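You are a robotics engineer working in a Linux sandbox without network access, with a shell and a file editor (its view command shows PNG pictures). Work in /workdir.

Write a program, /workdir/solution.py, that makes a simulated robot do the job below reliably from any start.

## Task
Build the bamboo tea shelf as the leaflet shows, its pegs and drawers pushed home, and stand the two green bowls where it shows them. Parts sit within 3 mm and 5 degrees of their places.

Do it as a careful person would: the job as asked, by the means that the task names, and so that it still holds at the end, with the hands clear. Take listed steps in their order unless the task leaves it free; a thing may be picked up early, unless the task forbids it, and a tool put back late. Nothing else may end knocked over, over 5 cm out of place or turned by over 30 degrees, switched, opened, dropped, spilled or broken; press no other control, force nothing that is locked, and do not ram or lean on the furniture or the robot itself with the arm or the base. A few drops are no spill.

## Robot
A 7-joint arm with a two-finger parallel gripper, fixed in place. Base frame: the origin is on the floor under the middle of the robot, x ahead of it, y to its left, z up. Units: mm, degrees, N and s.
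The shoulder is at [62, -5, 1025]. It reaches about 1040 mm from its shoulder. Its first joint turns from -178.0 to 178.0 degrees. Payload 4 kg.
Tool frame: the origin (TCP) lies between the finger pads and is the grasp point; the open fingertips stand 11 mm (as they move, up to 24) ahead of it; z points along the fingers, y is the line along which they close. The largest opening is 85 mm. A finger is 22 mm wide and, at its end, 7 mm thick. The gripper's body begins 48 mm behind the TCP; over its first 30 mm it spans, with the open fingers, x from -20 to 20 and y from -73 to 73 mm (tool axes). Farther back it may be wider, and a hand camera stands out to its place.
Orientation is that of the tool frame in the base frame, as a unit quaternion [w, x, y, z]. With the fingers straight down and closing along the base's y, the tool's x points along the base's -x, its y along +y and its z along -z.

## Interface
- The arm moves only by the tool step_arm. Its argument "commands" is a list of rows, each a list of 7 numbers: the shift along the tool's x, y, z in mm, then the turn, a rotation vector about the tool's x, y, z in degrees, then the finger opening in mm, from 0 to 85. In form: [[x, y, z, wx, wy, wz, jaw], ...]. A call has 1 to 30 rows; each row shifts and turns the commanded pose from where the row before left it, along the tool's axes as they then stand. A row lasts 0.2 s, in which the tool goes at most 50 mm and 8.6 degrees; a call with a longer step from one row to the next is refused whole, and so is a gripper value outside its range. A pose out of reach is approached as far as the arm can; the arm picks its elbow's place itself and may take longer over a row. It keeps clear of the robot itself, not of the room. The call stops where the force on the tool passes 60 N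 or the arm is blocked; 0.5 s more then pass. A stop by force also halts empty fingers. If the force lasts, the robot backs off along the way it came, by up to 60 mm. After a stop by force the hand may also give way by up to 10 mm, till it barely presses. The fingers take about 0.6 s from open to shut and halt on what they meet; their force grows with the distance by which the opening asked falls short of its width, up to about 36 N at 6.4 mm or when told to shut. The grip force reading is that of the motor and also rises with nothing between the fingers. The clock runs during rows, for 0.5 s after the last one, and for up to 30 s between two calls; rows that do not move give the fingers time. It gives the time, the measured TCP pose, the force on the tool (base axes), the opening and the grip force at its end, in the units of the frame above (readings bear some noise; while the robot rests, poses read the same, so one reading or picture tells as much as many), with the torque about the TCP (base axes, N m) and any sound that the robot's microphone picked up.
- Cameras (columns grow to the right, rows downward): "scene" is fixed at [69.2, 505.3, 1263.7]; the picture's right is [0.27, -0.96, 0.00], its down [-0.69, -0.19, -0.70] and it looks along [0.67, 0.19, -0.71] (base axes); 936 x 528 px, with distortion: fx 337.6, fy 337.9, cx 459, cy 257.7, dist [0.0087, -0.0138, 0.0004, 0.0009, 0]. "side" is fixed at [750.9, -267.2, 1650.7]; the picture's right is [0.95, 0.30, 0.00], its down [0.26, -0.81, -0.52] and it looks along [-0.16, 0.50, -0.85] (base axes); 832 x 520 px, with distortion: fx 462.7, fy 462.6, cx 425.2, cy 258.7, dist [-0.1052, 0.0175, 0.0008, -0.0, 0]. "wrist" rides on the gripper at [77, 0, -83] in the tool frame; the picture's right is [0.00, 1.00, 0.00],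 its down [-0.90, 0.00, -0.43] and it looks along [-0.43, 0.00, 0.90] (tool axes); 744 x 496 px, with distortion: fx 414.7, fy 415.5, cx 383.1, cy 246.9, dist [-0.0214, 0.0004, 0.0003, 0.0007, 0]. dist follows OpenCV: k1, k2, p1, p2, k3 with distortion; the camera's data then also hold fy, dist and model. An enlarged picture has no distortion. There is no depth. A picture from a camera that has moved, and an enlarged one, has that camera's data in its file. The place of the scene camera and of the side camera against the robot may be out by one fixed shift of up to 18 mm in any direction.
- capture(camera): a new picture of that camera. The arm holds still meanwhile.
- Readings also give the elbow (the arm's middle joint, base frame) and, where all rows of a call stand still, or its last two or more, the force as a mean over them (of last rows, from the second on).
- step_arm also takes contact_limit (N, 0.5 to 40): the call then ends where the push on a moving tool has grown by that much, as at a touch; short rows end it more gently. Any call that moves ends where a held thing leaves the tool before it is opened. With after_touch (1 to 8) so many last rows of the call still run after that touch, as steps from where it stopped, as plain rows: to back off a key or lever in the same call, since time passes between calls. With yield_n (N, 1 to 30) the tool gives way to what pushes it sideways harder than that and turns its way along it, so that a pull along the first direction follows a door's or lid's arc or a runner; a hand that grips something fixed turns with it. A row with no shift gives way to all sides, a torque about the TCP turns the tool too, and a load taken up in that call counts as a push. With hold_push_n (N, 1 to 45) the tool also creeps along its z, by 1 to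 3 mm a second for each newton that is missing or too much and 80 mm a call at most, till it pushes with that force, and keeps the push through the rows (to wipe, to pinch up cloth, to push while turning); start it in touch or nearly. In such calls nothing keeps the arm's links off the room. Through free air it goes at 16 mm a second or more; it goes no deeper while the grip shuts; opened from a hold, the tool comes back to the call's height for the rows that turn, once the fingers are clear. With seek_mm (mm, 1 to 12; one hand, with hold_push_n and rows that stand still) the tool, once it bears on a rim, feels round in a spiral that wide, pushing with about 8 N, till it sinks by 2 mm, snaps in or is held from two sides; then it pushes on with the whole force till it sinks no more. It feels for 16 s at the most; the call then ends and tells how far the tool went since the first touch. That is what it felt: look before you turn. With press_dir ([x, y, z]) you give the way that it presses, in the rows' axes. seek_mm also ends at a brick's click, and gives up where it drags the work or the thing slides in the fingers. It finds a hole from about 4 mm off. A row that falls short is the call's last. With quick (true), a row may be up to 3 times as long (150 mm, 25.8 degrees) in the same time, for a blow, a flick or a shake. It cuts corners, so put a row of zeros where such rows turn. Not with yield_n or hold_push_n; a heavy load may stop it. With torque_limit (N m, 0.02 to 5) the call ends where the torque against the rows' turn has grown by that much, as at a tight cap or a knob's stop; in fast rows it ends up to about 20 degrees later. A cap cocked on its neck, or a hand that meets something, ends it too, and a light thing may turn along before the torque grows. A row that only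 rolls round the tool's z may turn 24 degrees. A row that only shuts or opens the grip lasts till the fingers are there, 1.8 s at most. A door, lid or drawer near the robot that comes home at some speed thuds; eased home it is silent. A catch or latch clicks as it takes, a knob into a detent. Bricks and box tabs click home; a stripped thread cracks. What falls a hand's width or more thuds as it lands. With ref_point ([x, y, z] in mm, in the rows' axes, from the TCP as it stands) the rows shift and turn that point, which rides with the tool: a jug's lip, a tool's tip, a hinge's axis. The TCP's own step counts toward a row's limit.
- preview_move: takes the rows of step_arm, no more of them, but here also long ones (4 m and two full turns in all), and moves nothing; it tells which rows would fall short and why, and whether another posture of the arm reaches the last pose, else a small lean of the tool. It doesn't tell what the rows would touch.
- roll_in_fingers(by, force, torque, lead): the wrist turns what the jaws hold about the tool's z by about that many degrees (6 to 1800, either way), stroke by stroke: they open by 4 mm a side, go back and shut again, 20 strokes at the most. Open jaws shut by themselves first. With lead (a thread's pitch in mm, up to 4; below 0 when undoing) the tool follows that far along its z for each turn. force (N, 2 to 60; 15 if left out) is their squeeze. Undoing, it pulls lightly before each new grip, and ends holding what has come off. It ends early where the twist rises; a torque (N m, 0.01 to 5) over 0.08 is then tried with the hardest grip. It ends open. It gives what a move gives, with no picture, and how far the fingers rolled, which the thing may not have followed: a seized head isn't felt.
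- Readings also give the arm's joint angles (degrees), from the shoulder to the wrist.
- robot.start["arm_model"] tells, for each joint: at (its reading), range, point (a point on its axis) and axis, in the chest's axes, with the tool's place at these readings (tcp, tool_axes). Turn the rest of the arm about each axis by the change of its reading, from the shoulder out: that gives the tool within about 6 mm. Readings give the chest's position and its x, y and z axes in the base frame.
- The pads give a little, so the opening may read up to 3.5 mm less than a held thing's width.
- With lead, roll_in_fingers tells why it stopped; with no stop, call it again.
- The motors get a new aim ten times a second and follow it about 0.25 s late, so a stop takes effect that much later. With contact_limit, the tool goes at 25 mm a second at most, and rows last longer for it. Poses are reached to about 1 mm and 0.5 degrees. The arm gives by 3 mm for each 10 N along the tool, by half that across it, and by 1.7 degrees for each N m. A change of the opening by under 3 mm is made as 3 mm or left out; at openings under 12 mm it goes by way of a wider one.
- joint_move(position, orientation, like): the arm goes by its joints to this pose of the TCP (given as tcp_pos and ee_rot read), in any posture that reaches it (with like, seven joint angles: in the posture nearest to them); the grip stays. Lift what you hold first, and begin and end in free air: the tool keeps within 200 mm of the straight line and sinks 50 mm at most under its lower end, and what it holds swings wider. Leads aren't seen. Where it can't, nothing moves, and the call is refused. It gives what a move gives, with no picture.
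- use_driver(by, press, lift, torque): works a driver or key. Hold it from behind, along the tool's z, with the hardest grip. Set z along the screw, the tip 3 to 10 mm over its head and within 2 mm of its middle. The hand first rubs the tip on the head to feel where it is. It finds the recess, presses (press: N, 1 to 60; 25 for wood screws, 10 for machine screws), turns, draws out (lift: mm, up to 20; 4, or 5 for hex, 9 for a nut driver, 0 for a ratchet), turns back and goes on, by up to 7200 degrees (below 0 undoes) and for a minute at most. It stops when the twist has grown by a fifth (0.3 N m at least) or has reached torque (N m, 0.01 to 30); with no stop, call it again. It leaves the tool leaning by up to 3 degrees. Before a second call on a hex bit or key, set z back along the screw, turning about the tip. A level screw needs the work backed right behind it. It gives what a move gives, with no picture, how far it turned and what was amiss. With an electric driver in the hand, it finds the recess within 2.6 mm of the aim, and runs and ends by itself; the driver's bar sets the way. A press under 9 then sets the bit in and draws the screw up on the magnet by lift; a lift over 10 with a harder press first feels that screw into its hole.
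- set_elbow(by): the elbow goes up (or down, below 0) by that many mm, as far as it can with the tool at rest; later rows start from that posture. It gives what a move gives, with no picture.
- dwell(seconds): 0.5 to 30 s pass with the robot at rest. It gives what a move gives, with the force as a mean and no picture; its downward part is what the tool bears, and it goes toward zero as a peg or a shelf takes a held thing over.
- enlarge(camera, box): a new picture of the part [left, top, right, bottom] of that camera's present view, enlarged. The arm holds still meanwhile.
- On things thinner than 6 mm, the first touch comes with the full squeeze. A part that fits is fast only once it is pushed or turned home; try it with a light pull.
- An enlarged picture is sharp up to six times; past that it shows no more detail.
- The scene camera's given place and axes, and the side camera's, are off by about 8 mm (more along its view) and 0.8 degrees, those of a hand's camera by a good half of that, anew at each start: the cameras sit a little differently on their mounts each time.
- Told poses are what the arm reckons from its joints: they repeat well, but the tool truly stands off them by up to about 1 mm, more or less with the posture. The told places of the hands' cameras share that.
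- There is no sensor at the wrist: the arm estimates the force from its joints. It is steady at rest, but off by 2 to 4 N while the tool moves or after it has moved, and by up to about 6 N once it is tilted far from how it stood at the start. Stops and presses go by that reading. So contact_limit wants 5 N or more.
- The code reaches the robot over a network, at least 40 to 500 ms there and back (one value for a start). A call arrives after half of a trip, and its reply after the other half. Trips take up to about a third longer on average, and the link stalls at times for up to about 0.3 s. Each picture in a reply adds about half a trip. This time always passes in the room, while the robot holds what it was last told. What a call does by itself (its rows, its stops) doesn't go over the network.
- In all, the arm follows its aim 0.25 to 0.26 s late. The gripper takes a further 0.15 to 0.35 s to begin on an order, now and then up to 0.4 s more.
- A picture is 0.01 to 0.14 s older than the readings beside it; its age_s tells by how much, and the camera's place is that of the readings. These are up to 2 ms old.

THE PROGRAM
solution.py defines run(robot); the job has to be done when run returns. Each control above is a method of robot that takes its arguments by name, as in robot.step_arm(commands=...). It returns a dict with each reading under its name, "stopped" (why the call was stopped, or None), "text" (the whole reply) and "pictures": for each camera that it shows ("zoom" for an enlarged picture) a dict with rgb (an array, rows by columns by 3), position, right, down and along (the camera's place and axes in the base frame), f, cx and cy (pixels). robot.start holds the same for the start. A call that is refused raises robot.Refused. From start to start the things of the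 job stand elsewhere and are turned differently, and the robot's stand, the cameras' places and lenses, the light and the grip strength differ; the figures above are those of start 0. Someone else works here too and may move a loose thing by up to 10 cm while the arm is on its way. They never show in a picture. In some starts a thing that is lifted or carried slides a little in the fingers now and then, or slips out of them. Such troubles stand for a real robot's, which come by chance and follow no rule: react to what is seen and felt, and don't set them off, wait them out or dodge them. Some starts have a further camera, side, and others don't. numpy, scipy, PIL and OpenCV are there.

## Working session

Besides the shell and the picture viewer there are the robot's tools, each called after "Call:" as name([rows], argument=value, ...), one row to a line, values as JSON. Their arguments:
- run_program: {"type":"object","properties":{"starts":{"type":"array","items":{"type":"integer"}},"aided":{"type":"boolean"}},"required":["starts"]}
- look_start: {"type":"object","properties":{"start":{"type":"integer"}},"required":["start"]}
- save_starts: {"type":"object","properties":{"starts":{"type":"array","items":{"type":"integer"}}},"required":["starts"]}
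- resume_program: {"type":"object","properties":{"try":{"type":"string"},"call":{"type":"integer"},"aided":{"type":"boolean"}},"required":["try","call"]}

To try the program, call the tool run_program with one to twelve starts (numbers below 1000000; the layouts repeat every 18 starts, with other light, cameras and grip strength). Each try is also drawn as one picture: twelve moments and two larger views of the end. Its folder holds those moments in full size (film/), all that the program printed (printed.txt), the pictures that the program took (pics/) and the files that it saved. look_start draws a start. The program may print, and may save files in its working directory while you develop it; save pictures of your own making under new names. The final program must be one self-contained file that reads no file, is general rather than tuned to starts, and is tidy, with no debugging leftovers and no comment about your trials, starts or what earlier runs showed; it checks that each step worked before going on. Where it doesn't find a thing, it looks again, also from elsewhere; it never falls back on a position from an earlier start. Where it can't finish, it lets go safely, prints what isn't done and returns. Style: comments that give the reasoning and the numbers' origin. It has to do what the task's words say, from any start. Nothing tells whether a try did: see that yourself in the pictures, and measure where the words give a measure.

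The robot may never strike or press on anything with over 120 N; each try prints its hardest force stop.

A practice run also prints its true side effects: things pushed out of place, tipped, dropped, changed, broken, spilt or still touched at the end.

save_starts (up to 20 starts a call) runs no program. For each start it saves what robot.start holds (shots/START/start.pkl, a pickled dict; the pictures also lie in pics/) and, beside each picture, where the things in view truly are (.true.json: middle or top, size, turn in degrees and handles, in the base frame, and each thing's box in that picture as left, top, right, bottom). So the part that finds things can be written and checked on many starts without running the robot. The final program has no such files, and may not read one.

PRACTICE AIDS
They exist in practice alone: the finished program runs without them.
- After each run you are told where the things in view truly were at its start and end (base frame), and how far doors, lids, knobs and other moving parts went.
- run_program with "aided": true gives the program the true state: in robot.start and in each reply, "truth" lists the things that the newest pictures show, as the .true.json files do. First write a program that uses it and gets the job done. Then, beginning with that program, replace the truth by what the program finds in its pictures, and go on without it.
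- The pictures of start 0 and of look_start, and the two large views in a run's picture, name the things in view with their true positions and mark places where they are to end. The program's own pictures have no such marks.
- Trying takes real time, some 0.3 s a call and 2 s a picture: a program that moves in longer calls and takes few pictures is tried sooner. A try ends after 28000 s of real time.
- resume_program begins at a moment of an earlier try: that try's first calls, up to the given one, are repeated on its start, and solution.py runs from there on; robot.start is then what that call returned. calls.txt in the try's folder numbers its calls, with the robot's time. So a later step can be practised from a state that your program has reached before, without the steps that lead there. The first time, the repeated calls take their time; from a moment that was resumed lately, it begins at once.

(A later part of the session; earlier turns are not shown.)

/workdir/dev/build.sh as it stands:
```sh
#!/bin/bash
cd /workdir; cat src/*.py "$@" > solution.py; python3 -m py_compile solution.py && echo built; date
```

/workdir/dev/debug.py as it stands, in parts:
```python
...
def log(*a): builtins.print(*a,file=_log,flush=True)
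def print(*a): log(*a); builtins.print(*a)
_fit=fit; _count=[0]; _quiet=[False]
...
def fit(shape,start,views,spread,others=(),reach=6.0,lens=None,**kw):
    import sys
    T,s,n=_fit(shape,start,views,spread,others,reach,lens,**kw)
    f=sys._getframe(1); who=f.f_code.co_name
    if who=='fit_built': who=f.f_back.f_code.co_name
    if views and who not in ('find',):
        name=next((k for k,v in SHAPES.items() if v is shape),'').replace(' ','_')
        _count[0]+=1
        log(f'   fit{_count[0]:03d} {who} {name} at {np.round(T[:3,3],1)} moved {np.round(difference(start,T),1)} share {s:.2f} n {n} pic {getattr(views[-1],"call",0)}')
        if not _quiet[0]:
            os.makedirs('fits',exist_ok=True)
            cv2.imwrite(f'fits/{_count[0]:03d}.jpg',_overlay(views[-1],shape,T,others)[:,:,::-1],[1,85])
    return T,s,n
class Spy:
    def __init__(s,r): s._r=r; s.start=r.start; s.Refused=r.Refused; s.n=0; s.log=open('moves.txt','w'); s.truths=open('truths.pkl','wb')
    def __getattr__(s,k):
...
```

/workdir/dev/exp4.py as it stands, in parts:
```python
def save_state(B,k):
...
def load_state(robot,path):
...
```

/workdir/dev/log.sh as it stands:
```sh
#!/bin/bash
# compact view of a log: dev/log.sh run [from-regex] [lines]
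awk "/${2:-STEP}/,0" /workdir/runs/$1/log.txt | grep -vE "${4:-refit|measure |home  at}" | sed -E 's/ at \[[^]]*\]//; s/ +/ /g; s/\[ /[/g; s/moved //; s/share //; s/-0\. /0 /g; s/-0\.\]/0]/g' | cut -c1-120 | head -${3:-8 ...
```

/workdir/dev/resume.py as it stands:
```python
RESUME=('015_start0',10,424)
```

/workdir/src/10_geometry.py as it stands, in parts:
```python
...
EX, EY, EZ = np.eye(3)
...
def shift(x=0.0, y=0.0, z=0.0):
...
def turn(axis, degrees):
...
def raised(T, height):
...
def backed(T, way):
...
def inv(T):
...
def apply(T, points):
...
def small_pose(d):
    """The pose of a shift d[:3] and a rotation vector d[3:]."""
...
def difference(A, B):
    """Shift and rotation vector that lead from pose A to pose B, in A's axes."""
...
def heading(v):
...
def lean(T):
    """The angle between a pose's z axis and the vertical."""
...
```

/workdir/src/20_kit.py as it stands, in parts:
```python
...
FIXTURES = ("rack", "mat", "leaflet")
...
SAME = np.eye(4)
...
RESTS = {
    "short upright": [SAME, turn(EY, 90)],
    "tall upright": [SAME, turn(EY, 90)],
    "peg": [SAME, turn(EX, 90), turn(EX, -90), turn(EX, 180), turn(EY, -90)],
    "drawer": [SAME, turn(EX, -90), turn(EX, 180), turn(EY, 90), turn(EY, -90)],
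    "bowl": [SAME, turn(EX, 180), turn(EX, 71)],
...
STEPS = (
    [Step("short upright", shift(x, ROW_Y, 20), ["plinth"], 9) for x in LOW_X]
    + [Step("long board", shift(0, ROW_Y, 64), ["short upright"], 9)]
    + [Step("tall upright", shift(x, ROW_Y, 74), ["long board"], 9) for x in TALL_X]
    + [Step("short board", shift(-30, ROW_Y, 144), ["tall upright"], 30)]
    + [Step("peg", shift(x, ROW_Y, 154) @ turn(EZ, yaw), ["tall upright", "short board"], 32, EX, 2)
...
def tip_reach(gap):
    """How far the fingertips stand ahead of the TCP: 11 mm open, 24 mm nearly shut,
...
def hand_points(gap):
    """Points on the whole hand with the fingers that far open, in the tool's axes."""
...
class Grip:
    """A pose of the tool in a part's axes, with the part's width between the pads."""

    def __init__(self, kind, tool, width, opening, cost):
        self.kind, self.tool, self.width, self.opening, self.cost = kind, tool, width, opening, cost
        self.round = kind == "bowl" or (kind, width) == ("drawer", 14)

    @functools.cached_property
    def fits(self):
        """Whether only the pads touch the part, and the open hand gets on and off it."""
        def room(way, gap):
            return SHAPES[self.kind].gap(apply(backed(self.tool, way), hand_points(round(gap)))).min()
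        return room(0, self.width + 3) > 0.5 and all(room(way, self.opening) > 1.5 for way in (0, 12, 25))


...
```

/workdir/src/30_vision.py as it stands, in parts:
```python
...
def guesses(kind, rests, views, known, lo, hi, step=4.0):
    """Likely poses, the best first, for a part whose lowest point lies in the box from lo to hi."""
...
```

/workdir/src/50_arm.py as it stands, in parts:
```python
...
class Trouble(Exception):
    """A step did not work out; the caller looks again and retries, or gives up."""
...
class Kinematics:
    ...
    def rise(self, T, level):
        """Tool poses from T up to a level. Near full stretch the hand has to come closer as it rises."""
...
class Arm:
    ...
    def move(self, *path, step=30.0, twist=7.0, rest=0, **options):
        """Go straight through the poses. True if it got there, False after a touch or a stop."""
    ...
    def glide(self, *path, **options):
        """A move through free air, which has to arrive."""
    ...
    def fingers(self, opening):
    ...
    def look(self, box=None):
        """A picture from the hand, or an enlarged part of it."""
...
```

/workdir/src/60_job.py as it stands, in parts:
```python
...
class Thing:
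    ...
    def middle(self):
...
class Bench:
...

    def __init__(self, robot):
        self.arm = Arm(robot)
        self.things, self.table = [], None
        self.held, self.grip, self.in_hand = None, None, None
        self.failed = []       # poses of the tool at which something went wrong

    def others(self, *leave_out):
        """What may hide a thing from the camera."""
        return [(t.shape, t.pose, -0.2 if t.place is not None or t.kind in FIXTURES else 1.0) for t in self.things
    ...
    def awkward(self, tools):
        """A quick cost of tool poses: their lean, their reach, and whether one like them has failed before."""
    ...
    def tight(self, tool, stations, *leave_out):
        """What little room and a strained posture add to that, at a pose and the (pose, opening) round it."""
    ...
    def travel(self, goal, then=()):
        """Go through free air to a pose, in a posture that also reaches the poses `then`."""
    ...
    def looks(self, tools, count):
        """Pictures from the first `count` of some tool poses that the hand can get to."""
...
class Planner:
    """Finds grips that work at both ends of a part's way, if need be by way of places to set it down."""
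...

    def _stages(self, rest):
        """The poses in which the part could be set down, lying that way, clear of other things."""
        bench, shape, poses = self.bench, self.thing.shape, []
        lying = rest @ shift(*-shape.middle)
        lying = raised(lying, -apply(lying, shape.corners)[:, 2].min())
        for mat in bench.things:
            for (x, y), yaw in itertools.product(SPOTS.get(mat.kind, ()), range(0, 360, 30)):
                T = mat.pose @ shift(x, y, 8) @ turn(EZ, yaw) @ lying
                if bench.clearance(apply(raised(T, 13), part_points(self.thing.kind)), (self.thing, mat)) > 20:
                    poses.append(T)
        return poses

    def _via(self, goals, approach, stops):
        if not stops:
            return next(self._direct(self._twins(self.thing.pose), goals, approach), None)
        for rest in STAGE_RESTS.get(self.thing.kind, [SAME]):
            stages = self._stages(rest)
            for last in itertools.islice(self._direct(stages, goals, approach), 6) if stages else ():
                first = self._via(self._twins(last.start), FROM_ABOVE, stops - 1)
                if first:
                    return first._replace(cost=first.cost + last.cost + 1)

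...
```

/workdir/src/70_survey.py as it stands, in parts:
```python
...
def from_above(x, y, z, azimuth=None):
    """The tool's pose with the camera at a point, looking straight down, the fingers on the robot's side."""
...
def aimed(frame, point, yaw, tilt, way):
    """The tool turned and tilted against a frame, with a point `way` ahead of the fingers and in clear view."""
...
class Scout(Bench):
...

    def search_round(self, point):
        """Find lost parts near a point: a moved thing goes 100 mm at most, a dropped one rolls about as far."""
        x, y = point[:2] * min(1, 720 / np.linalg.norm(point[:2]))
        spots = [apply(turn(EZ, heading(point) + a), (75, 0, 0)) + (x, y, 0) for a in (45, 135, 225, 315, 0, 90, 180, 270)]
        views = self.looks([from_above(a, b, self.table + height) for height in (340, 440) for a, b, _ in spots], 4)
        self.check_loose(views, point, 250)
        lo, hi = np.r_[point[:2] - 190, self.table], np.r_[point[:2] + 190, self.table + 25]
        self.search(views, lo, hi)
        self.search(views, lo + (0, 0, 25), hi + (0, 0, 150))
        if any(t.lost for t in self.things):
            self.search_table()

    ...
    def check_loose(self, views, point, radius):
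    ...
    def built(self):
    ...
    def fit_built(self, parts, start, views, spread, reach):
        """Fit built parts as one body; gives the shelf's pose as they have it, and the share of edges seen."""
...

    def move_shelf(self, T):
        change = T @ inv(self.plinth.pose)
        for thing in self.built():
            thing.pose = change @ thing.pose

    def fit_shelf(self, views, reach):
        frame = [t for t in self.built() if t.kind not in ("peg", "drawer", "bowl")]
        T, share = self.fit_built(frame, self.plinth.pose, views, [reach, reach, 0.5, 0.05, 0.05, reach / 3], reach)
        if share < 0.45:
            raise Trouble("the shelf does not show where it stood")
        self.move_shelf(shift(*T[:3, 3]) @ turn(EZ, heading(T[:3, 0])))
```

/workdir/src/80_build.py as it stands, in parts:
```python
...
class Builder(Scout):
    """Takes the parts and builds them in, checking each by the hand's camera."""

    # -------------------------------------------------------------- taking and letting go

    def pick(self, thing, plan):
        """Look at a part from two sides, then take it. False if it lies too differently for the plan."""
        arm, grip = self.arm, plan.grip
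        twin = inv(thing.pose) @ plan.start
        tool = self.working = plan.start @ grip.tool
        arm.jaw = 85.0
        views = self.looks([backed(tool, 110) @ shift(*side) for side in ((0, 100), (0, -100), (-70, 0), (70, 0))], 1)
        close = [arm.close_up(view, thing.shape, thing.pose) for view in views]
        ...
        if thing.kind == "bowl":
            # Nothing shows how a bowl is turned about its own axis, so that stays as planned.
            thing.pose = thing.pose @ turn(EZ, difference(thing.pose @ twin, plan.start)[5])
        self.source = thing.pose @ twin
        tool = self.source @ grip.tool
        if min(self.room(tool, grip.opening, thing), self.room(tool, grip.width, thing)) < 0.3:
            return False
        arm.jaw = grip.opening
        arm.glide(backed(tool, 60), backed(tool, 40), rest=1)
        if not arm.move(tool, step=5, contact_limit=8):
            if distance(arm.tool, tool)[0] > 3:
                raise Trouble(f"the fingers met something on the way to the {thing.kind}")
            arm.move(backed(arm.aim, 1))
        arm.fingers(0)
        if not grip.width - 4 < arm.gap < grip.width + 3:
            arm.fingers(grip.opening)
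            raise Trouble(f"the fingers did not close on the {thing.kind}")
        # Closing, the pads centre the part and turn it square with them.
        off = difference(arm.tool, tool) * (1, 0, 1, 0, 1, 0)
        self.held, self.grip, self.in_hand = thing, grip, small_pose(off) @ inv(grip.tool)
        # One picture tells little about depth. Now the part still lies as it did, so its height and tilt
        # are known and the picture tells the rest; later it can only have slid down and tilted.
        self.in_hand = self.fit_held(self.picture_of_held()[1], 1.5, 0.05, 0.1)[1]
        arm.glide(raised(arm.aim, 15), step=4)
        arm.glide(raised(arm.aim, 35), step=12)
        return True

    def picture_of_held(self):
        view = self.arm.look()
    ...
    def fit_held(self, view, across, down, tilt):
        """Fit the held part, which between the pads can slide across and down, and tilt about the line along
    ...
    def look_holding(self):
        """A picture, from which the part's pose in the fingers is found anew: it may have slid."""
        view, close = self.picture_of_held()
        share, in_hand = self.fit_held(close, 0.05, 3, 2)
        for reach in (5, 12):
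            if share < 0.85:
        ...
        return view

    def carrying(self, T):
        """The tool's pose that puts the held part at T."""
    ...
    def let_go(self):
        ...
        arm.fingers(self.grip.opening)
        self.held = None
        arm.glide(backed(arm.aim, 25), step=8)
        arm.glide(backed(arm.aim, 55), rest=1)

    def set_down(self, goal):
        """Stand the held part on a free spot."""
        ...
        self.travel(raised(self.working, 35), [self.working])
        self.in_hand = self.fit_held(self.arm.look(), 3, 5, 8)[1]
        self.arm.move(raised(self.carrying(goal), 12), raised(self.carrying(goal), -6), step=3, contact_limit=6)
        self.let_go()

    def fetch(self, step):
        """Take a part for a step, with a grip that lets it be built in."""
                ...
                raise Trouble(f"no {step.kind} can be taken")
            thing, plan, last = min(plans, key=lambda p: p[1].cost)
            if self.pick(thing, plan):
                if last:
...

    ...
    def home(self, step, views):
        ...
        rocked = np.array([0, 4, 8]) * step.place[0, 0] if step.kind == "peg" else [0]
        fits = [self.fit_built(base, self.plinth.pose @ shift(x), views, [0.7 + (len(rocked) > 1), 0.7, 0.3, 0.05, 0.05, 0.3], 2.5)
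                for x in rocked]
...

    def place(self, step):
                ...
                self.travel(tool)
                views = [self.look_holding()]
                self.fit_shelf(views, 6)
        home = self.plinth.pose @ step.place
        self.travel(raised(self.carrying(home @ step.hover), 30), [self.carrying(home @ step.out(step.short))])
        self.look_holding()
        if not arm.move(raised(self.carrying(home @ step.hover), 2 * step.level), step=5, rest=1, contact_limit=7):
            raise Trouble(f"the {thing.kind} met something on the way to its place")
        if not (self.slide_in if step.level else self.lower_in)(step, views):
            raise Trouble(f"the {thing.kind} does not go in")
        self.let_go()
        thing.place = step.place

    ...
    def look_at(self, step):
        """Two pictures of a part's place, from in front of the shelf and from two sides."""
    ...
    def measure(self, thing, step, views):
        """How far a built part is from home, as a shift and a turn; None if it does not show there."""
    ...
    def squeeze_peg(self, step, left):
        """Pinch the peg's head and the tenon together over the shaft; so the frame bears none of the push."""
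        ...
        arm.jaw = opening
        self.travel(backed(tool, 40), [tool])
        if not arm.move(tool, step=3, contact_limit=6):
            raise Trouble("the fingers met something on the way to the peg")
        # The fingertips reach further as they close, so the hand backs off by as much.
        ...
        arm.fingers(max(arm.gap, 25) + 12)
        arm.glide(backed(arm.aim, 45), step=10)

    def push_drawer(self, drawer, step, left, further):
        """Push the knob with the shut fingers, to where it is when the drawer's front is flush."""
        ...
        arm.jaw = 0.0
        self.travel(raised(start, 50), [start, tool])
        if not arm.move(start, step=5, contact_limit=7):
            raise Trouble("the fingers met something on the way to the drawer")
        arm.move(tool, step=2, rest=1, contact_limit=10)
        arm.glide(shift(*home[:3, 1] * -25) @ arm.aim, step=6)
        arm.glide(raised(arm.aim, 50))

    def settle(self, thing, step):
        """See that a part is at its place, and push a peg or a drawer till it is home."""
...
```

```bash
cd /workdir && python3 - <<'EOF'
def sub(path, a, b):
    s=open(path).read(); assert s.count(a)==1, (path,a,s.count(a)); open(path,'w').write(s.replace(a,b))

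s=open('src/70_survey.py').read()
a=s.index('    def move_shelf(self, T):')
s=s[:a]+'''    def move_shelf(self, T):
        """The shelf can only slide and turn on the table."""
        change = shift(*T[:2, 3], self.table) @ turn(EZ, heading(T[:3, 0])) @ inv(self.plinth.pose)
        for thing in self.built():
            thing.pose = change @ thing.pose

    def _fit_frame(self, views, reach):
        frame = [t for t in self.built() if t.kind not in ("peg", "drawer", "bowl")]
        return self.fit_built(frame, self.plinth.pose, views, [reach, reach, 0.5, 0.05, 0.05, reach / 3], reach)

    def fit_shelf(self, views, reach):
        T, share = self._fit_frame(views, reach)
        if share < 0.45:
            raise Trouble("the shelf does not show where it stood")
        self.move_shelf(T)

    def register(self, views, reach):
        """Fit the shelf to pictures from unlike postures. In each the arm is up to 1 mm off in its own way,
        so the shelf is put at the mean and each picture's camera is shifted to agree with that."""
        fits = [(view, *self._fit_frame([view], reach)) for view in views]
        fits = [(view, T) for view, T, share in fits if share >= 0.5]
        if not fits:
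            raise Trouble("the shelf does not show where it stood")
        self.move_shelf(self.plinth.pose @ small_pose(np.mean([difference(self.plinth.pose, T) for _, T in fits], 0)))
        for view, T in fits:
            view.told, view.tool = (self.plinth.pose @ inv(T) @ P for P in (view.told, view.tool))
        return [view for view, _ in fits]

    def find_shelf(self):
        """Look at the shelf from the front and from above, and search for it if it is not where it stood."""
        self.arm.jaw = 85.0
        top = max(apply(t.place, t.shape.corners)[:, 2].max() for t in self.built())
        views = self.looks([aimed(self.plinth.pose, (x, y, top / 2), yaw, tilt, way) for way in (210, 260) for x, y, yaw, tilt in (
            (-50, -50, 90, 0), (0, 0, 180, 25), (50, -50, 270, 0), (0, -30, 135, 15), (0, -30, 225, 15))], 3)
        for reach in (5, 14):
            with contextlib.suppress(Trouble):
                return self.register(views, reach)
        more = views + self.around(self.plinth.middle)
        here = np.r_[self.plinth.middle[:2], self.table]
        loose = [(t.shape, t.pose) for t in self.things if t.kind in FIXTURES]
        best = 0.5, None
        for T in guesses("plinth", [SAME], more, loose, here - (130, 130, 0), here + (130, 130, 4), 8)[:6]:
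            for turned in (T, T @ turn(EZ, 180)):
                self.move_shelf(turned)
                T, share = self._fit_frame(more, 14)
                best = max(best, (share, T), key=lambda f: f[0])
        if best[1] is None:
            raise Trouble("the shelf was not found")
        self.move_shelf(best[1])
        return self.register(views, 5)
'''
s=s.replace('''    def search_round(self, point):
        """Find lost parts near a point: a moved thing goes 100 mm at most, a dropped one rolls about as far."""
        x, y = point[:2] * min(1, 720 / np.linalg.norm(point[:2]))
        spots = [apply(turn(EZ, heading(point) + a), (75, 0, 0)) + (x, y, 0) for a in (45, 135, 225, 315, 0, 90, 180, 270)]
        views = self.looks([from_above(a, b, self.table + height) for height in (340, 440) for a, b, _ in spots], 4)
''','''    def around(self, point):
        """Four pictures from above, round a point."""
        x, y = point[:2] * np.clip(np.linalg.norm(point[:2]), 430, 720) / np.linalg.norm(point[:2])
        spots = [apply(turn(EZ, heading(point) + a), (75, 0, 0)) + (x, y, 0) for a in (45, 135, 225, 315, 0, 90, 180, 270)]
        self.arm.jaw = 85.0
        return self.looks([from_above(a, b, self.table + height) for height in (340, 440) for a, b, _ in spots], 4)

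    def search_round(self, point):
        """Find lost parts near a point: a moved thing goes 100 mm at most, a dropped one rolls about as far."""
        views = self.around(point)
''')
open('src/70_survey.py','w').write(s)

B='src/80_build.py'
sub(B,'''    # -------------------------------------------------------------- taking and letting go
''','''    def __init__(self, robot):
        super().__init__(robot)
        self.working = None    # the tool's pose that the present try is about
        self.way_out = None    # the shift that gets the hand out of where it is working
        self.source = None     # where the held part was taken from

    # -------------------------------------------------------------- taking and letting go
''')
sub(B,'''        arm.glide(backed(tool, 60), backed(tool, 40), rest=1)
''','''        arm.glide(backed(tool, 60), backed(tool, 40), rest=1)
        self.way_out = -50 * tool[:3, 2]
''')
sub(B,'''        self.held, self.grip, self.in_hand = thing, grip, small_pose(off) @ inv(grip.tool)
''','''        self.held, self.grip, self.in_hand = thing, grip, small_pose(off) @ inv(grip.tool)
        self.way_out = 40 * EZ
''')
sub(B,'''        arm.glide(raised(arm.aim, 35), step=12)
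        return True
''','''        arm.glide(raised(arm.aim, 35), step=12)
        self.way_out = None
        return True
''')
sub(B,'''        if not grip.width - 4 < arm.gap < grip.width + 3:
''','''        if not grip.feels_right(arm.gap):
''')
sub('src/20_kit.py','''    @functools.cached_property
    def fits(self):''','''    def feels_right(self, gap):
        """The pads give by up to 3.5 mm, and empty fingers shut to 0."""
        return max(self.width - 4, 1.5) < gap < self.width + 3

    @functools.cached_property
    def fits(self):''')
sub(B,'''        view, close = self.picture_of_held()
        share, in_hand = self.fit_held(close, 0.05, 3, 2)
''','''        if not self.grip.feels_right(self.arm.gap):
            raise Trouble(f"the {self.held.kind} is not between the pads as it was")
        view, close = self.picture_of_held()
        share, in_hand = self.fit_held(close, 0.05, 3, 2)
''')
sub(B,'''        self.held = None
        arm.glide(backed(arm.aim, 25), step=8)
        arm.glide(backed(arm.aim, 55), rest=1)
''','''        self.held, self.way_out = None, -50 * arm.aim[:3, 2]
        arm.glide(backed(arm.aim, 25), step=8)
        arm.glide(backed(arm.aim, 55), rest=1)
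        self.way_out = None
''')
sub(B,'''        self.in_hand = self.fit_held(self.arm.look(), 3, 5, 8)[1]
''','''        self.in_hand = self.fit_held(self.arm.look(), 3, 5, 8)[1]
        self.way_out = 40 * EZ
''')
sub(B,'''            thing, plan, last = min(plans, key=lambda p: p[1].cost)
''','''            # One that lies on or against the shelf would be in the way of the others.
            thing, plan, last = min(plans, key=lambda p: p[1].cost - 5 * self.at_shelf(p[0]))
''')
sub(B,'''    def fetch(self, step):''','''    def at_shelf(self, thing):
        x, y, _ = apply(inv(self.plinth.pose), thing.middle)
        return abs(x) < 160 and abs(y) < 70

    def fetch(self, step):''')
sub(B,'''[0.7 + (len(rocked) > 1), 0.7, 0.3, 0.05, 0.05, 0.3]''','''[0.7 + (len(rocked) > 1), 0.7, 0.5, 0.05, 0.05, 0.3]''')
sub(B,'''        self.look_holding()
        if not arm.move(raised(self.carrying(home @ step.hover), 2 * step.level), step=5, rest=1, contact_limit=7):
            raise Trouble(f"the {thing.kind} met something on the way to its place")
        if not (self.slide_in if step.level else self.lower_in)(step, views):
            raise Trouble(f"the {thing.kind} does not go in")
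        self.let_go()
        thing.place = step.place
''','''        self.look_holding()
        self.way_out = 30 * EZ
        if not arm.move(raised(self.carrying(home @ step.hover), 2 * step.level), step=5, rest=1, contact_limit=7):
            raise Trouble(f"the {thing.kind} met something on the way to its place")
        self.way_out = home[:3, :3] @ step.way * -(step.engage - step.short + 12)
        if not (self.slide_in if step.level else self.lower_in)(step, views):
            raise Trouble(f"the {thing.kind} does not go in")
        thing.place = step.place
        self.let_go()
''')
sub(B,'''        self.travel(backed(tool, 40), [tool])
        if not arm.move(tool, step=3, contact_limit=6):''','''        self.travel(backed(tool, 40), [tool])
        self.way_out = -40 * tool[:3, 2]
        if not arm.move(tool, step=3, contact_limit=6):''')
sub(B,'''        arm.glide(backed(arm.aim, 45), step=10)
''','''        arm.glide(backed(arm.aim, 45), step=10)
        self.way_out = None
''')
sub(B,'''        self.travel(raised(start, 50), [start, tool])
''','''        self.travel(raised(start, 50), [start, tool])
        self.way_out = home[:3, :3] @ (0, -25, 25)
''')
sub(B,'''        arm.glide(raised(arm.aim, 50))
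''','''        arm.glide(raised(arm.aim, 50))
        self.way_out = None
''')
s=open(B).read()
a=s.index('    def settle(self, thing, step):')
s=s[:a]+'''    def way_left(self, thing, step, views):
        """How far a part has yet to be pushed; None if it is not at its place, nor on its way in."""
        off = self.measure(thing, step, views)
        if off is None:
            thing.lost = True
            return None
        left = -off[:3] @ step.way if step.level else 0.0
        # The task allows 3 mm and 5 degrees; what is only part way in has more play.
        askew = np.linalg.norm(off[3:5] if thing.kind == "bowl" else off[3:])
        if np.linalg.norm(off[:3] + left * step.way) > 2.7 + 0.08 * left or askew > 4.5 + 0.2 * left:
            return None
        return left

    def settle(self, thing, step):
        """See that a part is at its place, and push a peg or a drawer till it is home."""
        for pushes in range(5):
            views = self.register(self.look_at(step) if step.level or not step.engage else [self.arm.look()], 5)
            left = self.way_left(thing, step, views)
            if left is None:
                thing.place = None
                raise Trouble(f"the {thing.kind} is not at its place")
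            if not step.level or (left < 1.2 and pushes):
                return
            if thing.kind == "peg":
                self.squeeze_peg(step, max(left, 0))
            else:
                # The plinth's back rail stops a drawer 1 mm past flush.
                self.push_drawer(thing, step, left, 1.0 + 0.7 * pushes)
        raise Trouble(f"the {thing.kind} does not go home")
'''
open(B,'w').write(s)

open('src/90_main.py','w').write('''

# ------------------------------------------------------------------ the whole job

class Job(Builder):
    """Goes through the leaflet's steps; after any trouble it gets clear, looks again and goes on from there."""

    def __init__(self, robot):
        super().__init__(robot)
        self.done = []
        self.bound_for = None  # the step that the held part was taken for

    def part_at(self, step):
        return next((t for t in self.things if t.place is step.place), None)

    def do(self, step):
        if self.held and self.bound_for is not step:
            self.put_away()
        if self.part_at(step) is None:
            fresh = self.held is None
            if fresh:
                self.bound_for = None
                self.fetch(step)
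            # After a trouble there is one more try with the same grip.
            self.bound_for = step if fresh else None
            self.place(step)
        self.settle(self.part_at(step), step)
        self.done.append(step)
        self.working = None

    def put_away(self):
        """Set the held part down where the present grip allows: back where it came from, or on a free spot."""
        planner, options = Planner(self, self.held), []
        goals = [self.source] + [T for rest in RESTS.get(self.held.kind, [SAME]) for T in planner.stages(rest)]
        tools = np.array([self.carrying(T) for T in goals])
        costs = self.awkward(tools) - np.eye(len(goals))[0] * (1 - 4 * self.at_shelf(self.source @ np.r_[self.held.shape.middle, 1]))
        for i in np.argsort(costs)[:40]:
            stations = [(backed(tools[i], way), self.grip.opening) for way in (0, 40)]
            if np.isfinite(costs[i] + self.tight(tools[i], stations)):
                with contextlib.suppress(OutOfReach):
                    return self.set_down(goals[i])
        # With no such spot, it is lowered as it hangs, over where it came from, till it touches.
        hanging = self.arm.aim @ self.in_hand
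        goal = shift(*(apply(self.source, self.held.shape.middle) - apply(hanging, self.held.shape.middle))) @ hanging
        lowest = min(apply(goal, self.held.shape.corners)[:, 2].min(), apply(self.carrying(goal), hand_points(85))[:, 2].min())
        self.set_down(raised(goal, self.table + 4 - lowest))

    def still_held(self):
        """Whether the part is still in the fingers; if it has swung round there, its pose is found anew."""
        if self.arm.gap < 1.5:
            return False
        view, was, fits = self.arm.look(), self.in_hand, []
        pads = shift(z=tip_reach(self.arm.gap) - 8)
        for angle in (0, -15, 15, -30, 30, -45, 45, -60, 60, -75, 75, -90, 90):
            self.in_hand = pads @ turn(EY, angle) @ inv(pads) @ was
            fits.append(self.fit_held(view, 10, 10, 10))
        share, self.in_hand = max(fits, key=lambda f: f[0] + 0.1 * (f is fits[0]))
        if share < 0.5:
            self.in_hand, self.bound_for = was, None
        return True

    def get_clear(self):
        """Take the hand out of where it was working, and see whether it still holds its part."""
        arm = self.arm
        if self.held and arm.gap < self.grip.width - 4 or not self.held and arm.jaw == 0:
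            # Fingers that have lost their part, or are pinching, take a moment to shut.
            arm.move(rest=3)
        if not self.held and arm.gap > arm.jaw + 3:
            arm.fingers(arm.gap + 10)
        way, self.way_out = self.way_out, None
        if way is not None:
            arm.move(shift(*way) @ arm.aim, step=4, rest=1)
        arm.move(*arm.kinematics.rise(arm.aim, arm.aim[2, 3] + 30), step=6, rest=3)
        if self.held and not self.still_held():
            print(f"The {self.held.kind} has slipped out of the fingers.")
            self.held.pose, self.held.lost, self.held = self.dropped_at, True, None

    def inspect(self):
        """Look the shelf over: which steps hold, and whether a loose part sits at a place that is still free."""
        views = self.find_shelf()
        for step in STEPS[::-1]:
            thing = self.part_at(step)
            # A part that others are built on is held by them.
            if thing and not any(step.kind in s.base and self.part_at(s) for s in STEPS):
                left = self.way_left(thing, step, views)
                if left is None:
                    thing.place = None
                if (left is None or left > 2) and step in self.done:
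                    self.done.remove(step)
        self.check_loose(views, self.plinth.middle, 200)
        for thing in self.things:
            if thing.lost:
                self.search_round(thing.middle)
        for step, thing in itertools.product(STEPS, self.things):
            if thing.kind == step.kind and thing.place is None and not thing.lost and self.part_at(step) is None:
                self.adopt(thing, step, views)

    def adopt(self, thing, step, views):
        was, home = thing.pose, self.plinth.pose @ step.place
        if np.linalg.norm(thing.middle - apply(home, thing.shape.middle)) < 5 + step.level * (step.engage - 8):
            if self.way_left(thing, step, views) is None:
                thing.pose, thing.lost = was, False
            else:
                thing.place = step.place

    def work(self):
        """True when everything is built and has been seen to hold."""
        troubles, checked = collections.Counter(), True
        while True:
            step = next((s for s in STEPS if s not in self.done), None)
            try:
                if not checked and not self.held:
                    self.inspect()
                    checked = True
                elif step is None:
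                    return True
                else:
                    self.do(step)
                    checked = len(self.done) < len(STEPS)
            except Trouble as trouble:
                print(f"Trouble: {trouble}.")
                if self.held:
                    self.dropped_at = self.arm.tool @ self.in_hand
                if self.working is not None:
                    self.failed.append(self.working)
                self.working, checked = None, False
                self.get_clear()
                troubles[step] += 1
                if troubles[step] > 8:
                    return False

    def finish(self):
        """Let go of anything held, and take the hand up and away from the shelf."""
        with contextlib.suppress(Trouble):
            if self.held:
                self.put_away()
        if not self.held:
            self.arm.jaw = 85.0
        self.arm.move(*self.arm.kinematics.rise(self.arm.aim, self.arm.aim[2, 3] + 60), rest=1)


def run(robot):
    job = Job(robot)
    for _ in range(3):
        try:
            job.survey()
        except Trouble as trouble:
            print(f"Trouble: {trouble}.")
            job.get_clear()
        else:
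            job.work()
            break
    job.finish()
    missing = [step.kind for step in STEPS if step not in job.done]
    print("Not done: " + ", ".join(missing) + "." if missing else "The tea shelf is built and the bowls stand on it.")
''')
sub('src/60_job.py','def _stages(self','def stages(self')
sub('src/60_job.py','self._stages(rest)','self.stages(rest)')
sub(B,'''    def at_shelf(self, thing):
        x, y, _ = apply(inv(self.plinth.pose), thing.middle)
''','''    def at_shelf(self, point):
        x, y, _ = apply(inv(self.plinth.pose), point)
''')
sub(B,'self.at_shelf(p[0])','self.at_shelf(p[0].middle)')
sub('src/90_main.py','''        planner, options = Planner(self, self.held), []
''','''        planner = Planner(self, self.held)
''')
sub('src/90_main.py','''        costs = self.awkward(tools) - np.eye(len(goals))[0] * (1 - 4 * self.at_shelf(self.source @ np.r_[self.held.shape.middle, 1]))
''','''        costs = self.awkward(tools)
        costs[0] += 3 if self.at_shelf(self.source[:3, 3]) else -1
''')
EOF
cat > dev/exp5.py <<'EOF'

_run=run; _Job=Job; _t0=_time.time()
def load_job(robot,path):
    global Builder
    keep=Builder; Builder=_Job
    B=load_state(robot,path); Builder=keep
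    B.done=[s for s in STEPS if B.part_at(s)]
    return B
class Job(_Job):
    def __new__(cls,robot): return object.__new__(cls)
    def __init__(self,robot):
        if RESUME: self.__dict__.update(load_job(robot,f'/workdir/runs/{RESUME[0]}/state{RESUME[1]}.pkl').__dict__); robot.n=RESUME[2]
        else: super().__init__(robot)
    def survey(self):
        if RESUME: return
        _quiet[0]=True; super().survey(); _quiet[0]=False
        log('survey',self.arm.robot.n,round(_time.time()-_t0),difference(SAME,self.arm.lens.fix),[t.kind for t in self.things if t.lost or t.kind in FIXTURES])
    def do(self,step):
        k=STEPS.index(step); log('STEP',k,step.kind,self.arm.robot.n,'t',round(_time.time()-_t0))
        if not self.held and not os.path.exists(f'state{k}.pkl'): save_state(self,k)
        super().do(step)
    def pick(self,thing,plan):
        g=plan.grip; log('  PICK',thing.kind,np.round(thing.middle),'cost',round(plan.cost,1),'grip',np.round(g.tool[:3,3]),g.width,np.round(g.tool[:3,0],1),'lean',round(180-lean(plan.start@g.tool)),round(180-lean(plan.goal@g.tool)),self.arm.robot.n)
        return super().pick(thing,plan)
    def inspect(self):
        log('INSPECT',self.arm.robot.n); save_state(self,f'_i{self.arm.robot.n}'); super().inspect(); log('  after inspect: done',[STEPS.index(s) for s in self.done],'lost',[t.kind for t in self.things if t.lost])
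    def put_away(self):
        log('PUT AWAY',self.arm.robot.n); super().put_away()
    def search(self,views,lo,hi,upright=False):
        l=[t for t in self.things if t.lost]; super().search(views,lo,hi,upright)
        if not upright: log('  SEARCH',self.arm.robot.n,[(t.kind,None if t.lost else (np.round(t.middle),round(lean(t.pose)))) for t in l])
def run(robot):
    try: _run(Spy(robot))
    except Exception:
        import traceback; log(traceback.format_exc()); raise
EOF
python3 - <<'EOF'
s=open('/workdir/dev/debug.py').read()
s=s.replace("def print(*a): log(*a); builtins.print(*a)","_spy=[None]\ndef print(*a): log('##',*a,_spy[0].n if _spy[0] else ''); builtins.print(*a)")
s=s.replace("def __init__(s,r): s._r=r;","def __init__(s,r): _spy[0]=s; s._r=r;")
s=s.replace("if views and who not in ('find',):","if who=='_fit_frame': who=f.f_back.f_back.f_code.co_name\n    if who=='<listcomp>': who=f.f_back.f_code.co_name\n    if views and who not in ('find',):")
open('/workdir/dev/debug.py','w').write(s)
EOF
dev/build.sh dev/debug.py dev/resume.py dev/exp5.py; python3 --version
```

```text
built
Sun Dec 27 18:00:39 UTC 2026
Python 3.13.15
```

Call:
resume_program(try="015_start0", call=424)

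```text
start 0: the program crashed; ended at 860 s after 0 calls; force stops 0; side effects: none; picture: runs/017_start0/film.png
truly, at the start (base frame, mm): shelf plinth middle [503.0, 373.0, 745.0], turned -25.0 degrees; short upright middle [260.0, 571.0, 770.0], turned -45.0 degrees; short upright middle [293.0, 539.0, 770.0], turned -45.0 degrees; short upright middle [325.0, 506.0, 770.0], turned -45.0 degrees; tall upright middle [195.0, 636.0, 793.0], turned -45.0 degrees; tall upright middle [228.0, 604.0, 793.0], turned -45.0 degrees; long shelf board middle [612.0, 185.0, 751.0], turned 47.0 degrees; short shelf board middle [646.0, 93.0, 751.0], turned 47.0 degrees; locking peg middle [172.0, 483.0, 746.0], turned -119.0 degrees; small tea drawer middle [727.0, -20.0, 759.0], turned -15.0 degrees; locking peg middle [239.0, 473.0, 746.0], turned -88.0 degrees; small tea drawer middle [881.0, 172.0, 754.0], turned 137.0 degrees; celadon tea bowl middle [272.0, 726.0, 754.0], turned -55.0 degrees; celadon tea bowl middle [415.0, 599.0, 754.0], turned 121.0 degrees; second shelf parts board middle [680.0, 123.0, 738.0], turned -43.0 degrees
truly, at the end (base frame, mm): shelf plinth middle [503.0, 373.0, 745.0], turned -25.0 degrees; short upright middle [612.0, 334.0, 772.0], turned -25.0 degrees; short upright middle [507.0, 383.0, 772.0], turned -25.0 degrees; short upright middle [403.0, 431.0, 772.0], turned -25.0 degrees; tall upright middle [535.0, 370.0, 849.0], turned -25.0 degrees; tall upright middle [426.0, 421.0, 849.0], turned -25.0 degrees; long shelf board middle [507.0, 383.0, 799.0], turned -25.0 degrees; short shelf board middle [480.0, 395.0, 879.0], turned -25.0 degrees; locking peg middle [533.0, 370.0, 892.0], turned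 155.0 degrees; small tea drawer middle [452.0, 399.0, 771.0], turned -24.0 degrees; locking peg middle [427.0, 420.0, 892.0], turned -23.0 degrees; small tea drawer middle [881.0, 172.0, 754.0], turned 137.0 degrees; celadon tea bowl middle [272.0, 726.0, 754.0], turned -55.0 degrees; celadon tea bowl middle [415.0, 599.0, 754.0], turned 121.0 degrees; first shelf parts board middle [253.0, 564.0, 739.0], turned -45.0 degrees; second shelf parts board middle [680.0, 123.0, 738.0], turned -43.0 degrees
Traceback (most recent call last):
  File "solution.py", line 2028, in run
    try: _run(Spy(robot))
         ~~~~^^^^^^^^^^^^
  File "solution.py", line 1926, in run
    job = Job(robot)
  File "solution.py", line 2007, in __init__
    if RESUME: self.__dict__.update(load_job(robot,f'/workdir/runs/{RESUME[0]}/state{RESUME[1]}.pkl').__dict__); robot.n=RESUME[2]
                                    ~~~~~~~~^^^^^^^^^^^^^^^^^^^^^^^^^^^^^^^^^^^^^^^^^^^^^^^^^^^^^^^^^
  File "solution.py", line 2001, in load_job
    B=load_state(robot,path); Builder=keep
      ^^^^^^^^^^
NameError: name 'load_state' is not defined
```

```bash
cd /workdir && python3 - <<'EOF'
s=open('dev/exp4.py').read()
open('dev/debug.py','a').write('\n'+s[:s.index('def run(robot):')])
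EOF
dev/build.sh dev/debug.py dev/resume.py dev/exp5.py; python3 -m pyflakes solution.py 2>&1 | head
```

```text
built
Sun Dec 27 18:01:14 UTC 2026
python3.13: No module named pyflakes
```

Call:
resume_program(try="015_start0", call=424)

```text
start 0: the program ran to its end; ended at 9044 s after 3165 calls; force stops 0; side effects: none; picture: runs/018_start0/film.png
truly, at the start (base frame, mm): shelf plinth middle [503.0, 373.0, 745.0], turned -25.0 degrees; short upright middle [260.0, 571.0, 770.0], turned -45.0 degrees; short upright middle [293.0, 539.0, 770.0], turned -45.0 degrees; short upright middle [325.0, 506.0, 770.0], turned -45.0 degrees; tall upright middle [195.0, 636.0, 793.0], turned -45.0 degrees; tall upright middle [228.0, 604.0, 793.0], turned -45.0 degrees; long shelf board middle [612.0, 185.0, 751.0], turned 47.0 degrees; short shelf board middle [646.0, 93.0, 751.0], turned 47.0 degrees; locking peg middle [172.0, 483.0, 746.0], turned -119.0 degrees; small tea drawer middle [727.0, -20.0, 759.0], turned -15.0 degrees; locking peg middle [239.0, 473.0, 746.0], turned -88.0 degrees; small tea drawer middle [881.0, 172.0, 754.0], turned 137.0 degrees; celadon tea bowl middle [272.0, 726.0, 754.0], turned -55.0 degrees; celadon tea bowl middle [415.0, 599.0, 754.0], turned 121.0 degrees; second shelf parts board middle [680.0, 123.0, 738.0], turned -43.0 degrees
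truly, at the end (base frame, mm): shelf plinth middle [503.0, 373.0, 745.0], turned -25.0 degrees; short upright middle [612.0, 334.0, 772.0], turned -25.0 degrees; short upright middle [507.0, 383.0, 772.0], turned -25.0 degrees; short upright middle [403.0, 431.0, 772.0], turned -25.0 degrees; tall upright middle [535.0, 370.0, 849.0], turned -25.0 degrees; tall upright middle [426.0, 421.0, 849.0], turned -25.0 degrees; long shelf board middle [507.0, 383.0, 799.0], turned -25.0 degrees; short shelf board middle [480.0, 395.0, 879.0], turned -25.0 degrees; locking peg middle [533.0, 370.0, 892.0], turned 155.0 degrees; small tea drawer middle [452.0, 399.0, 771.0], turned -24.0 degrees; locking peg middle [427.0, 420.0, 892.0], turned -23.0 degrees; small tea drawer middle [331.0, 460.0, 765.0], turned -35.0 degrees; celadon tea bowl middle [272.0, 726.0, 754.0], turned -55.0 degrees; celadon tea bowl middle [415.0, 599.0, 754.0], turned 121.0 degrees; shelf leaflet middle [756.0, 519.0, 863.0], turned -32.0 degrees; second shelf parts board middle [680.0, 123.0, 738.0], turned -43.0 degrees
Trouble: the arm did not get where it should: stopped in row 12: the held thing left the tool; the commanded pose is now the measured one.
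The drawer has slipped out of the fingers.
Trouble: the peg is not at its place.
Trouble: no tall upright can be taken.
Trouble: no tall upright can be taken.
Trouble: no short upright can be taken.
Trouble: no short upright can be taken.
Trouble: no short upright can be taken.
Trouble: no short upright can be taken.
Trouble: the shelf was not found.
Trouble: the shelf was not found.
Trouble: the shelf was not found.
Trouble: the shelf was not found.
Trouble: the shelf was not found.
Not done: short upright, short upright, short upright, long board, tall upright, tall upright, short board, peg, peg, drawer, drawer, bowl, bowl.
```

```bash
cd /workdir; dev/log.sh 018_start0 STEP 90 'refit|home  at|fit[0-9]+ measure'
```

```text
STEP 10 drawer 424 t 0
 PICK drawer [880. 172. 753.] cost 6.2 grip [50. 1. 50.] 3.5 [0. 0.9 -0.5] lean 21 30 424
 fit003 fit_held [-0.4 0.8 0. -0.1 -0.2 -0.6] 0.86 n 247 pic 435
 fit004 fit_held [0.5 -0.5 1.8 -0.1 -0.3 0.6] 0.76 n 284 pic 441
 [442] STOP touch
 PICK drawer [148. 549. 759.] cost 0.4 grip [50. -9. 48.] 3.5 [0. 1. 0] lean 3 2 445
 fit007 fit_held [1. 0.8 0. -0.3 -0.3 -0.6] 0.80 n 261 pic 455
 [459] step_arm: ['heard: thud']
 [459] STOP stopped in row 12: the held thing left the tool; the commanded pose is now the measured one
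## Trouble: the arm did not get where it should: stopped in row 12: the held thing left the tool; the commanded pose is 
## The drawer has slipped out of the fingers. 460
INSPECT 460
 fit008 register [-0.1 -0.1 -0.6 -0.1 0 0 ] 0.84 n 470 pic 463
 fit009 register [-0.1 -0.9 -0.4 -0.1 0. 0.1] 0.95 n 432 pic 466
 fit010 register [-0.2 -0.5 -0.3 -0.1 0. 0.2] 0.86 n 490 pic 469
 MEASURE drawer [1.1 -0.2 -1.4 -0.5 0. -0.1]
 MEASURE peg [-2.1 0.3 -2.7 0.3 -0.2 -0.1]
 MEASURE peg [-2.3 -0.5 -2.5 -0.8 -1.3 2. ]
 SEARCH 481 [('drawer', None)]
 SEARCH 481 [('drawer', None)]
 SEARCH 505 [('drawer', None)]
 SEARCH 529 [('drawer', None)]
 after inspect: done [0, 1, 2, 3, 4, 5, 6, 9] lost ['drawer']
STEP 7 peg 529 t 100
 fit042 register [0.1 0.4 -0.6 -0.1 0 -0.1] 0.83 n 389 pic 532
 fit043 register [0.5 0.6 -0.3 -0.1 0 0.1] 0.85 n 744 pic 536
 MEASURE peg [-2.7 -0.6 -4.5 -0.3 0.3 1.7]
## Trouble: the peg is not at its place. 536
INSPECT 537
 fit051 register [-0.2 0.1 -1. -0.1 0 0.1] 0.84 n 486 pic 541
 fit052 register [-0.1 -0.2 -0.7 -0.1 0. 0.2] 0.97 n 405 pic 544
 fit053 register [-0.3 0.1 -0.5 -0.1 0. 0.3] 0.86 n 485 pic 547
 MEASURE drawer [0.7 -0.5 -0.4 0.9 -0.9 0.2]
 MEASURE peg [-0.9 1. -4.3 -0.4 0.1 -0.1]
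 MEASURE short board [0.2 -0.8 -6.4 1.2 0.9 0.6]
 MEASURE tall upright [-0.6 0.2 -6. -0.2 0.3 -0.8]
 MEASURE tall upright None
 SEARCH 559 [('tall upright', None), ('drawer', None)]
 SEARCH 559 [('tall upright', None), ('drawer', None)]
 SEARCH 583 [('tall upright', None), ('drawer', None), ('peg', None)]
 SEARCH 607 [('tall upright', None), ('drawer', None), ('peg', None)]
 SEARCH 619 [('tall upright', None), ('drawer', None), ('peg', (array([335., 434., 766.]), 166))]
 SEARCH 619 [('tall upright', None), ('drawer', None)]
 SEARCH 643 [('tall upright', None), ('drawer', None)]
 SEARCH 667 [('tall upright', None), ('drawer', None), ('peg', None)]
 SEARCH 679 [('tall upright', None), ('drawer', (array([330., 459., 764.]), 16)), ('peg', None)]
 SEARCH 679 [('tall upright', None), ('peg', None)]
 SEARCH 703 [('tall upright', None), ('peg', None)]
 SEARCH 727 [('tall upright', None), ('peg', None)]
 MEASURE tall upright [-1.6 0 -8.1 -0.3 1.3 -0.4]
 MEASURE short board [0.3 -0.8 -6.2 0.8 0.9 0.6]
 MEASURE peg [0.9 -2.1 -4.4 1. -1. 3.9]
 after inspect: done [0, 1, 2, 3, 9] lost ['tall upright', 'peg']
STEP 4 tall upright 727 t 324
## Trouble: no tall upright can be taken. 727
INSPECT 728
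 fit137 register [0.2 0.1 -0.3 0 0 0.2] 0.88 n 176 pic 731
 fit138 register [-0.7 -0.1 -1.1 0 0 0.4] 0.92 n 181 pic 734
 fit139 register [-1.3 -0.2 0.1 0 0. 0.3] 0.85 n 201 pic 737
 MEASURE drawer [0.1 -2.8 0.3 -0.8 -0.1 1.2]
 SEARCH 749 [('short board', None), ('tall upright', None), ('tall upright', None), ('drawer', None), ('peg', None), ('p
 SEARCH 749 [('short board', (array([481., 394., 879.]), 0)), ('tall upright', None), ('tall upright', None), ('drawer',
 SEARCH 773 [('tall upright', None), ('tall upright', None), ('drawer', None), ('peg', None), ('peg', None)]
 SEARCH 797 [('tall upright', None), ('tall upright', None), ('drawer', None), ('peg', None), ('peg', None)]
 SEARCH 809 [('tall upright', None), ('tall upright', None), ('drawer', None), ('peg', None), ('peg', None)]
 SEARCH 809 [('tall upright', None), ('tall upright', None), ('drawer', None), ('peg', None), ('peg', None)]
 SEARCH 833 [('tall upright', None), ('tall upright', None), ('drawer', None), ('peg', None), ('peg', None)]
 SEARCH 857 [('tall upright', None), ('tall upright', None), ('drawer', None), ('peg', (array([317., 442., 769.]), 87)),
 SEARCH 869 [('tall upright', None), ('tall upright', None), ('drawer', None)]
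 SEARCH 869 [('tall upright', None), ('tall upright', None), ('drawer', None)]
 SEARCH 893 [('tall upright', None), ('tall upright', None), ('drawer', None), ('peg', None)]
 SEARCH 917 [('tall upright', None), ('tall upright', None), ('drawer', None), ('peg', None), ('peg', None)]
 SEARCH 929 [('tall upright', None), ('tall upright', None), ('drawer', (array([330., 460., 766.]), 11)), ('peg', None),
 SEARCH 929 [('tall upright', None), ('tall upright', None), ('peg', None), ('peg', None)]
 SEARCH 953 [('tall upright', None), ('tall upright', None), ('peg', None), ('peg', None)]
 SEARCH 977 [('tall upright', None), ('tall upright', None), ('peg', None), ('peg', None)]
 SEARCH 989 [('tall upright', None), ('tall upright', None), ('peg', None), ('peg', None)]
 SEARCH 989 [('tall upright', None), ('tall upright', None), ('peg', None), ('peg', None)]
 SEARCH 1013 [('tall upright', None), ('tall upright', None), ('peg', None), ('peg', None)]
 SEARCH 1037 [('tall upright', None), ('tall upright', None), ('peg', None), ('peg', None)]
 SEARCH 1049 [('tall upright', None), ('tall upright', None), ('peg', None), ('peg', None)]
 SEARCH 1049 [('tall upright', None), ('tall upright', None), ('peg', None), ('peg', None)]
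 SEARCH 1073 [('tall upright', None), ('tall upright', None), ('peg', None), ('peg', None)]
 SEARCH 1097 [('tall upright', None), ('tall upright', None), ('peg', None), ('peg', None)]
 MEASURE short board None
 after inspect: done [0, 1, 2, 3] lost ['tall upright', 'tall upright', 'peg', 'peg']
STEP 4 tall upright 1097 t 804
## Trouble: no tall upright can be taken. 1097
INSPECT 1098
 fit216 register [0.9 0.1 -1. 0. 0 0.5] 0.74 n 174 pic 1101
```

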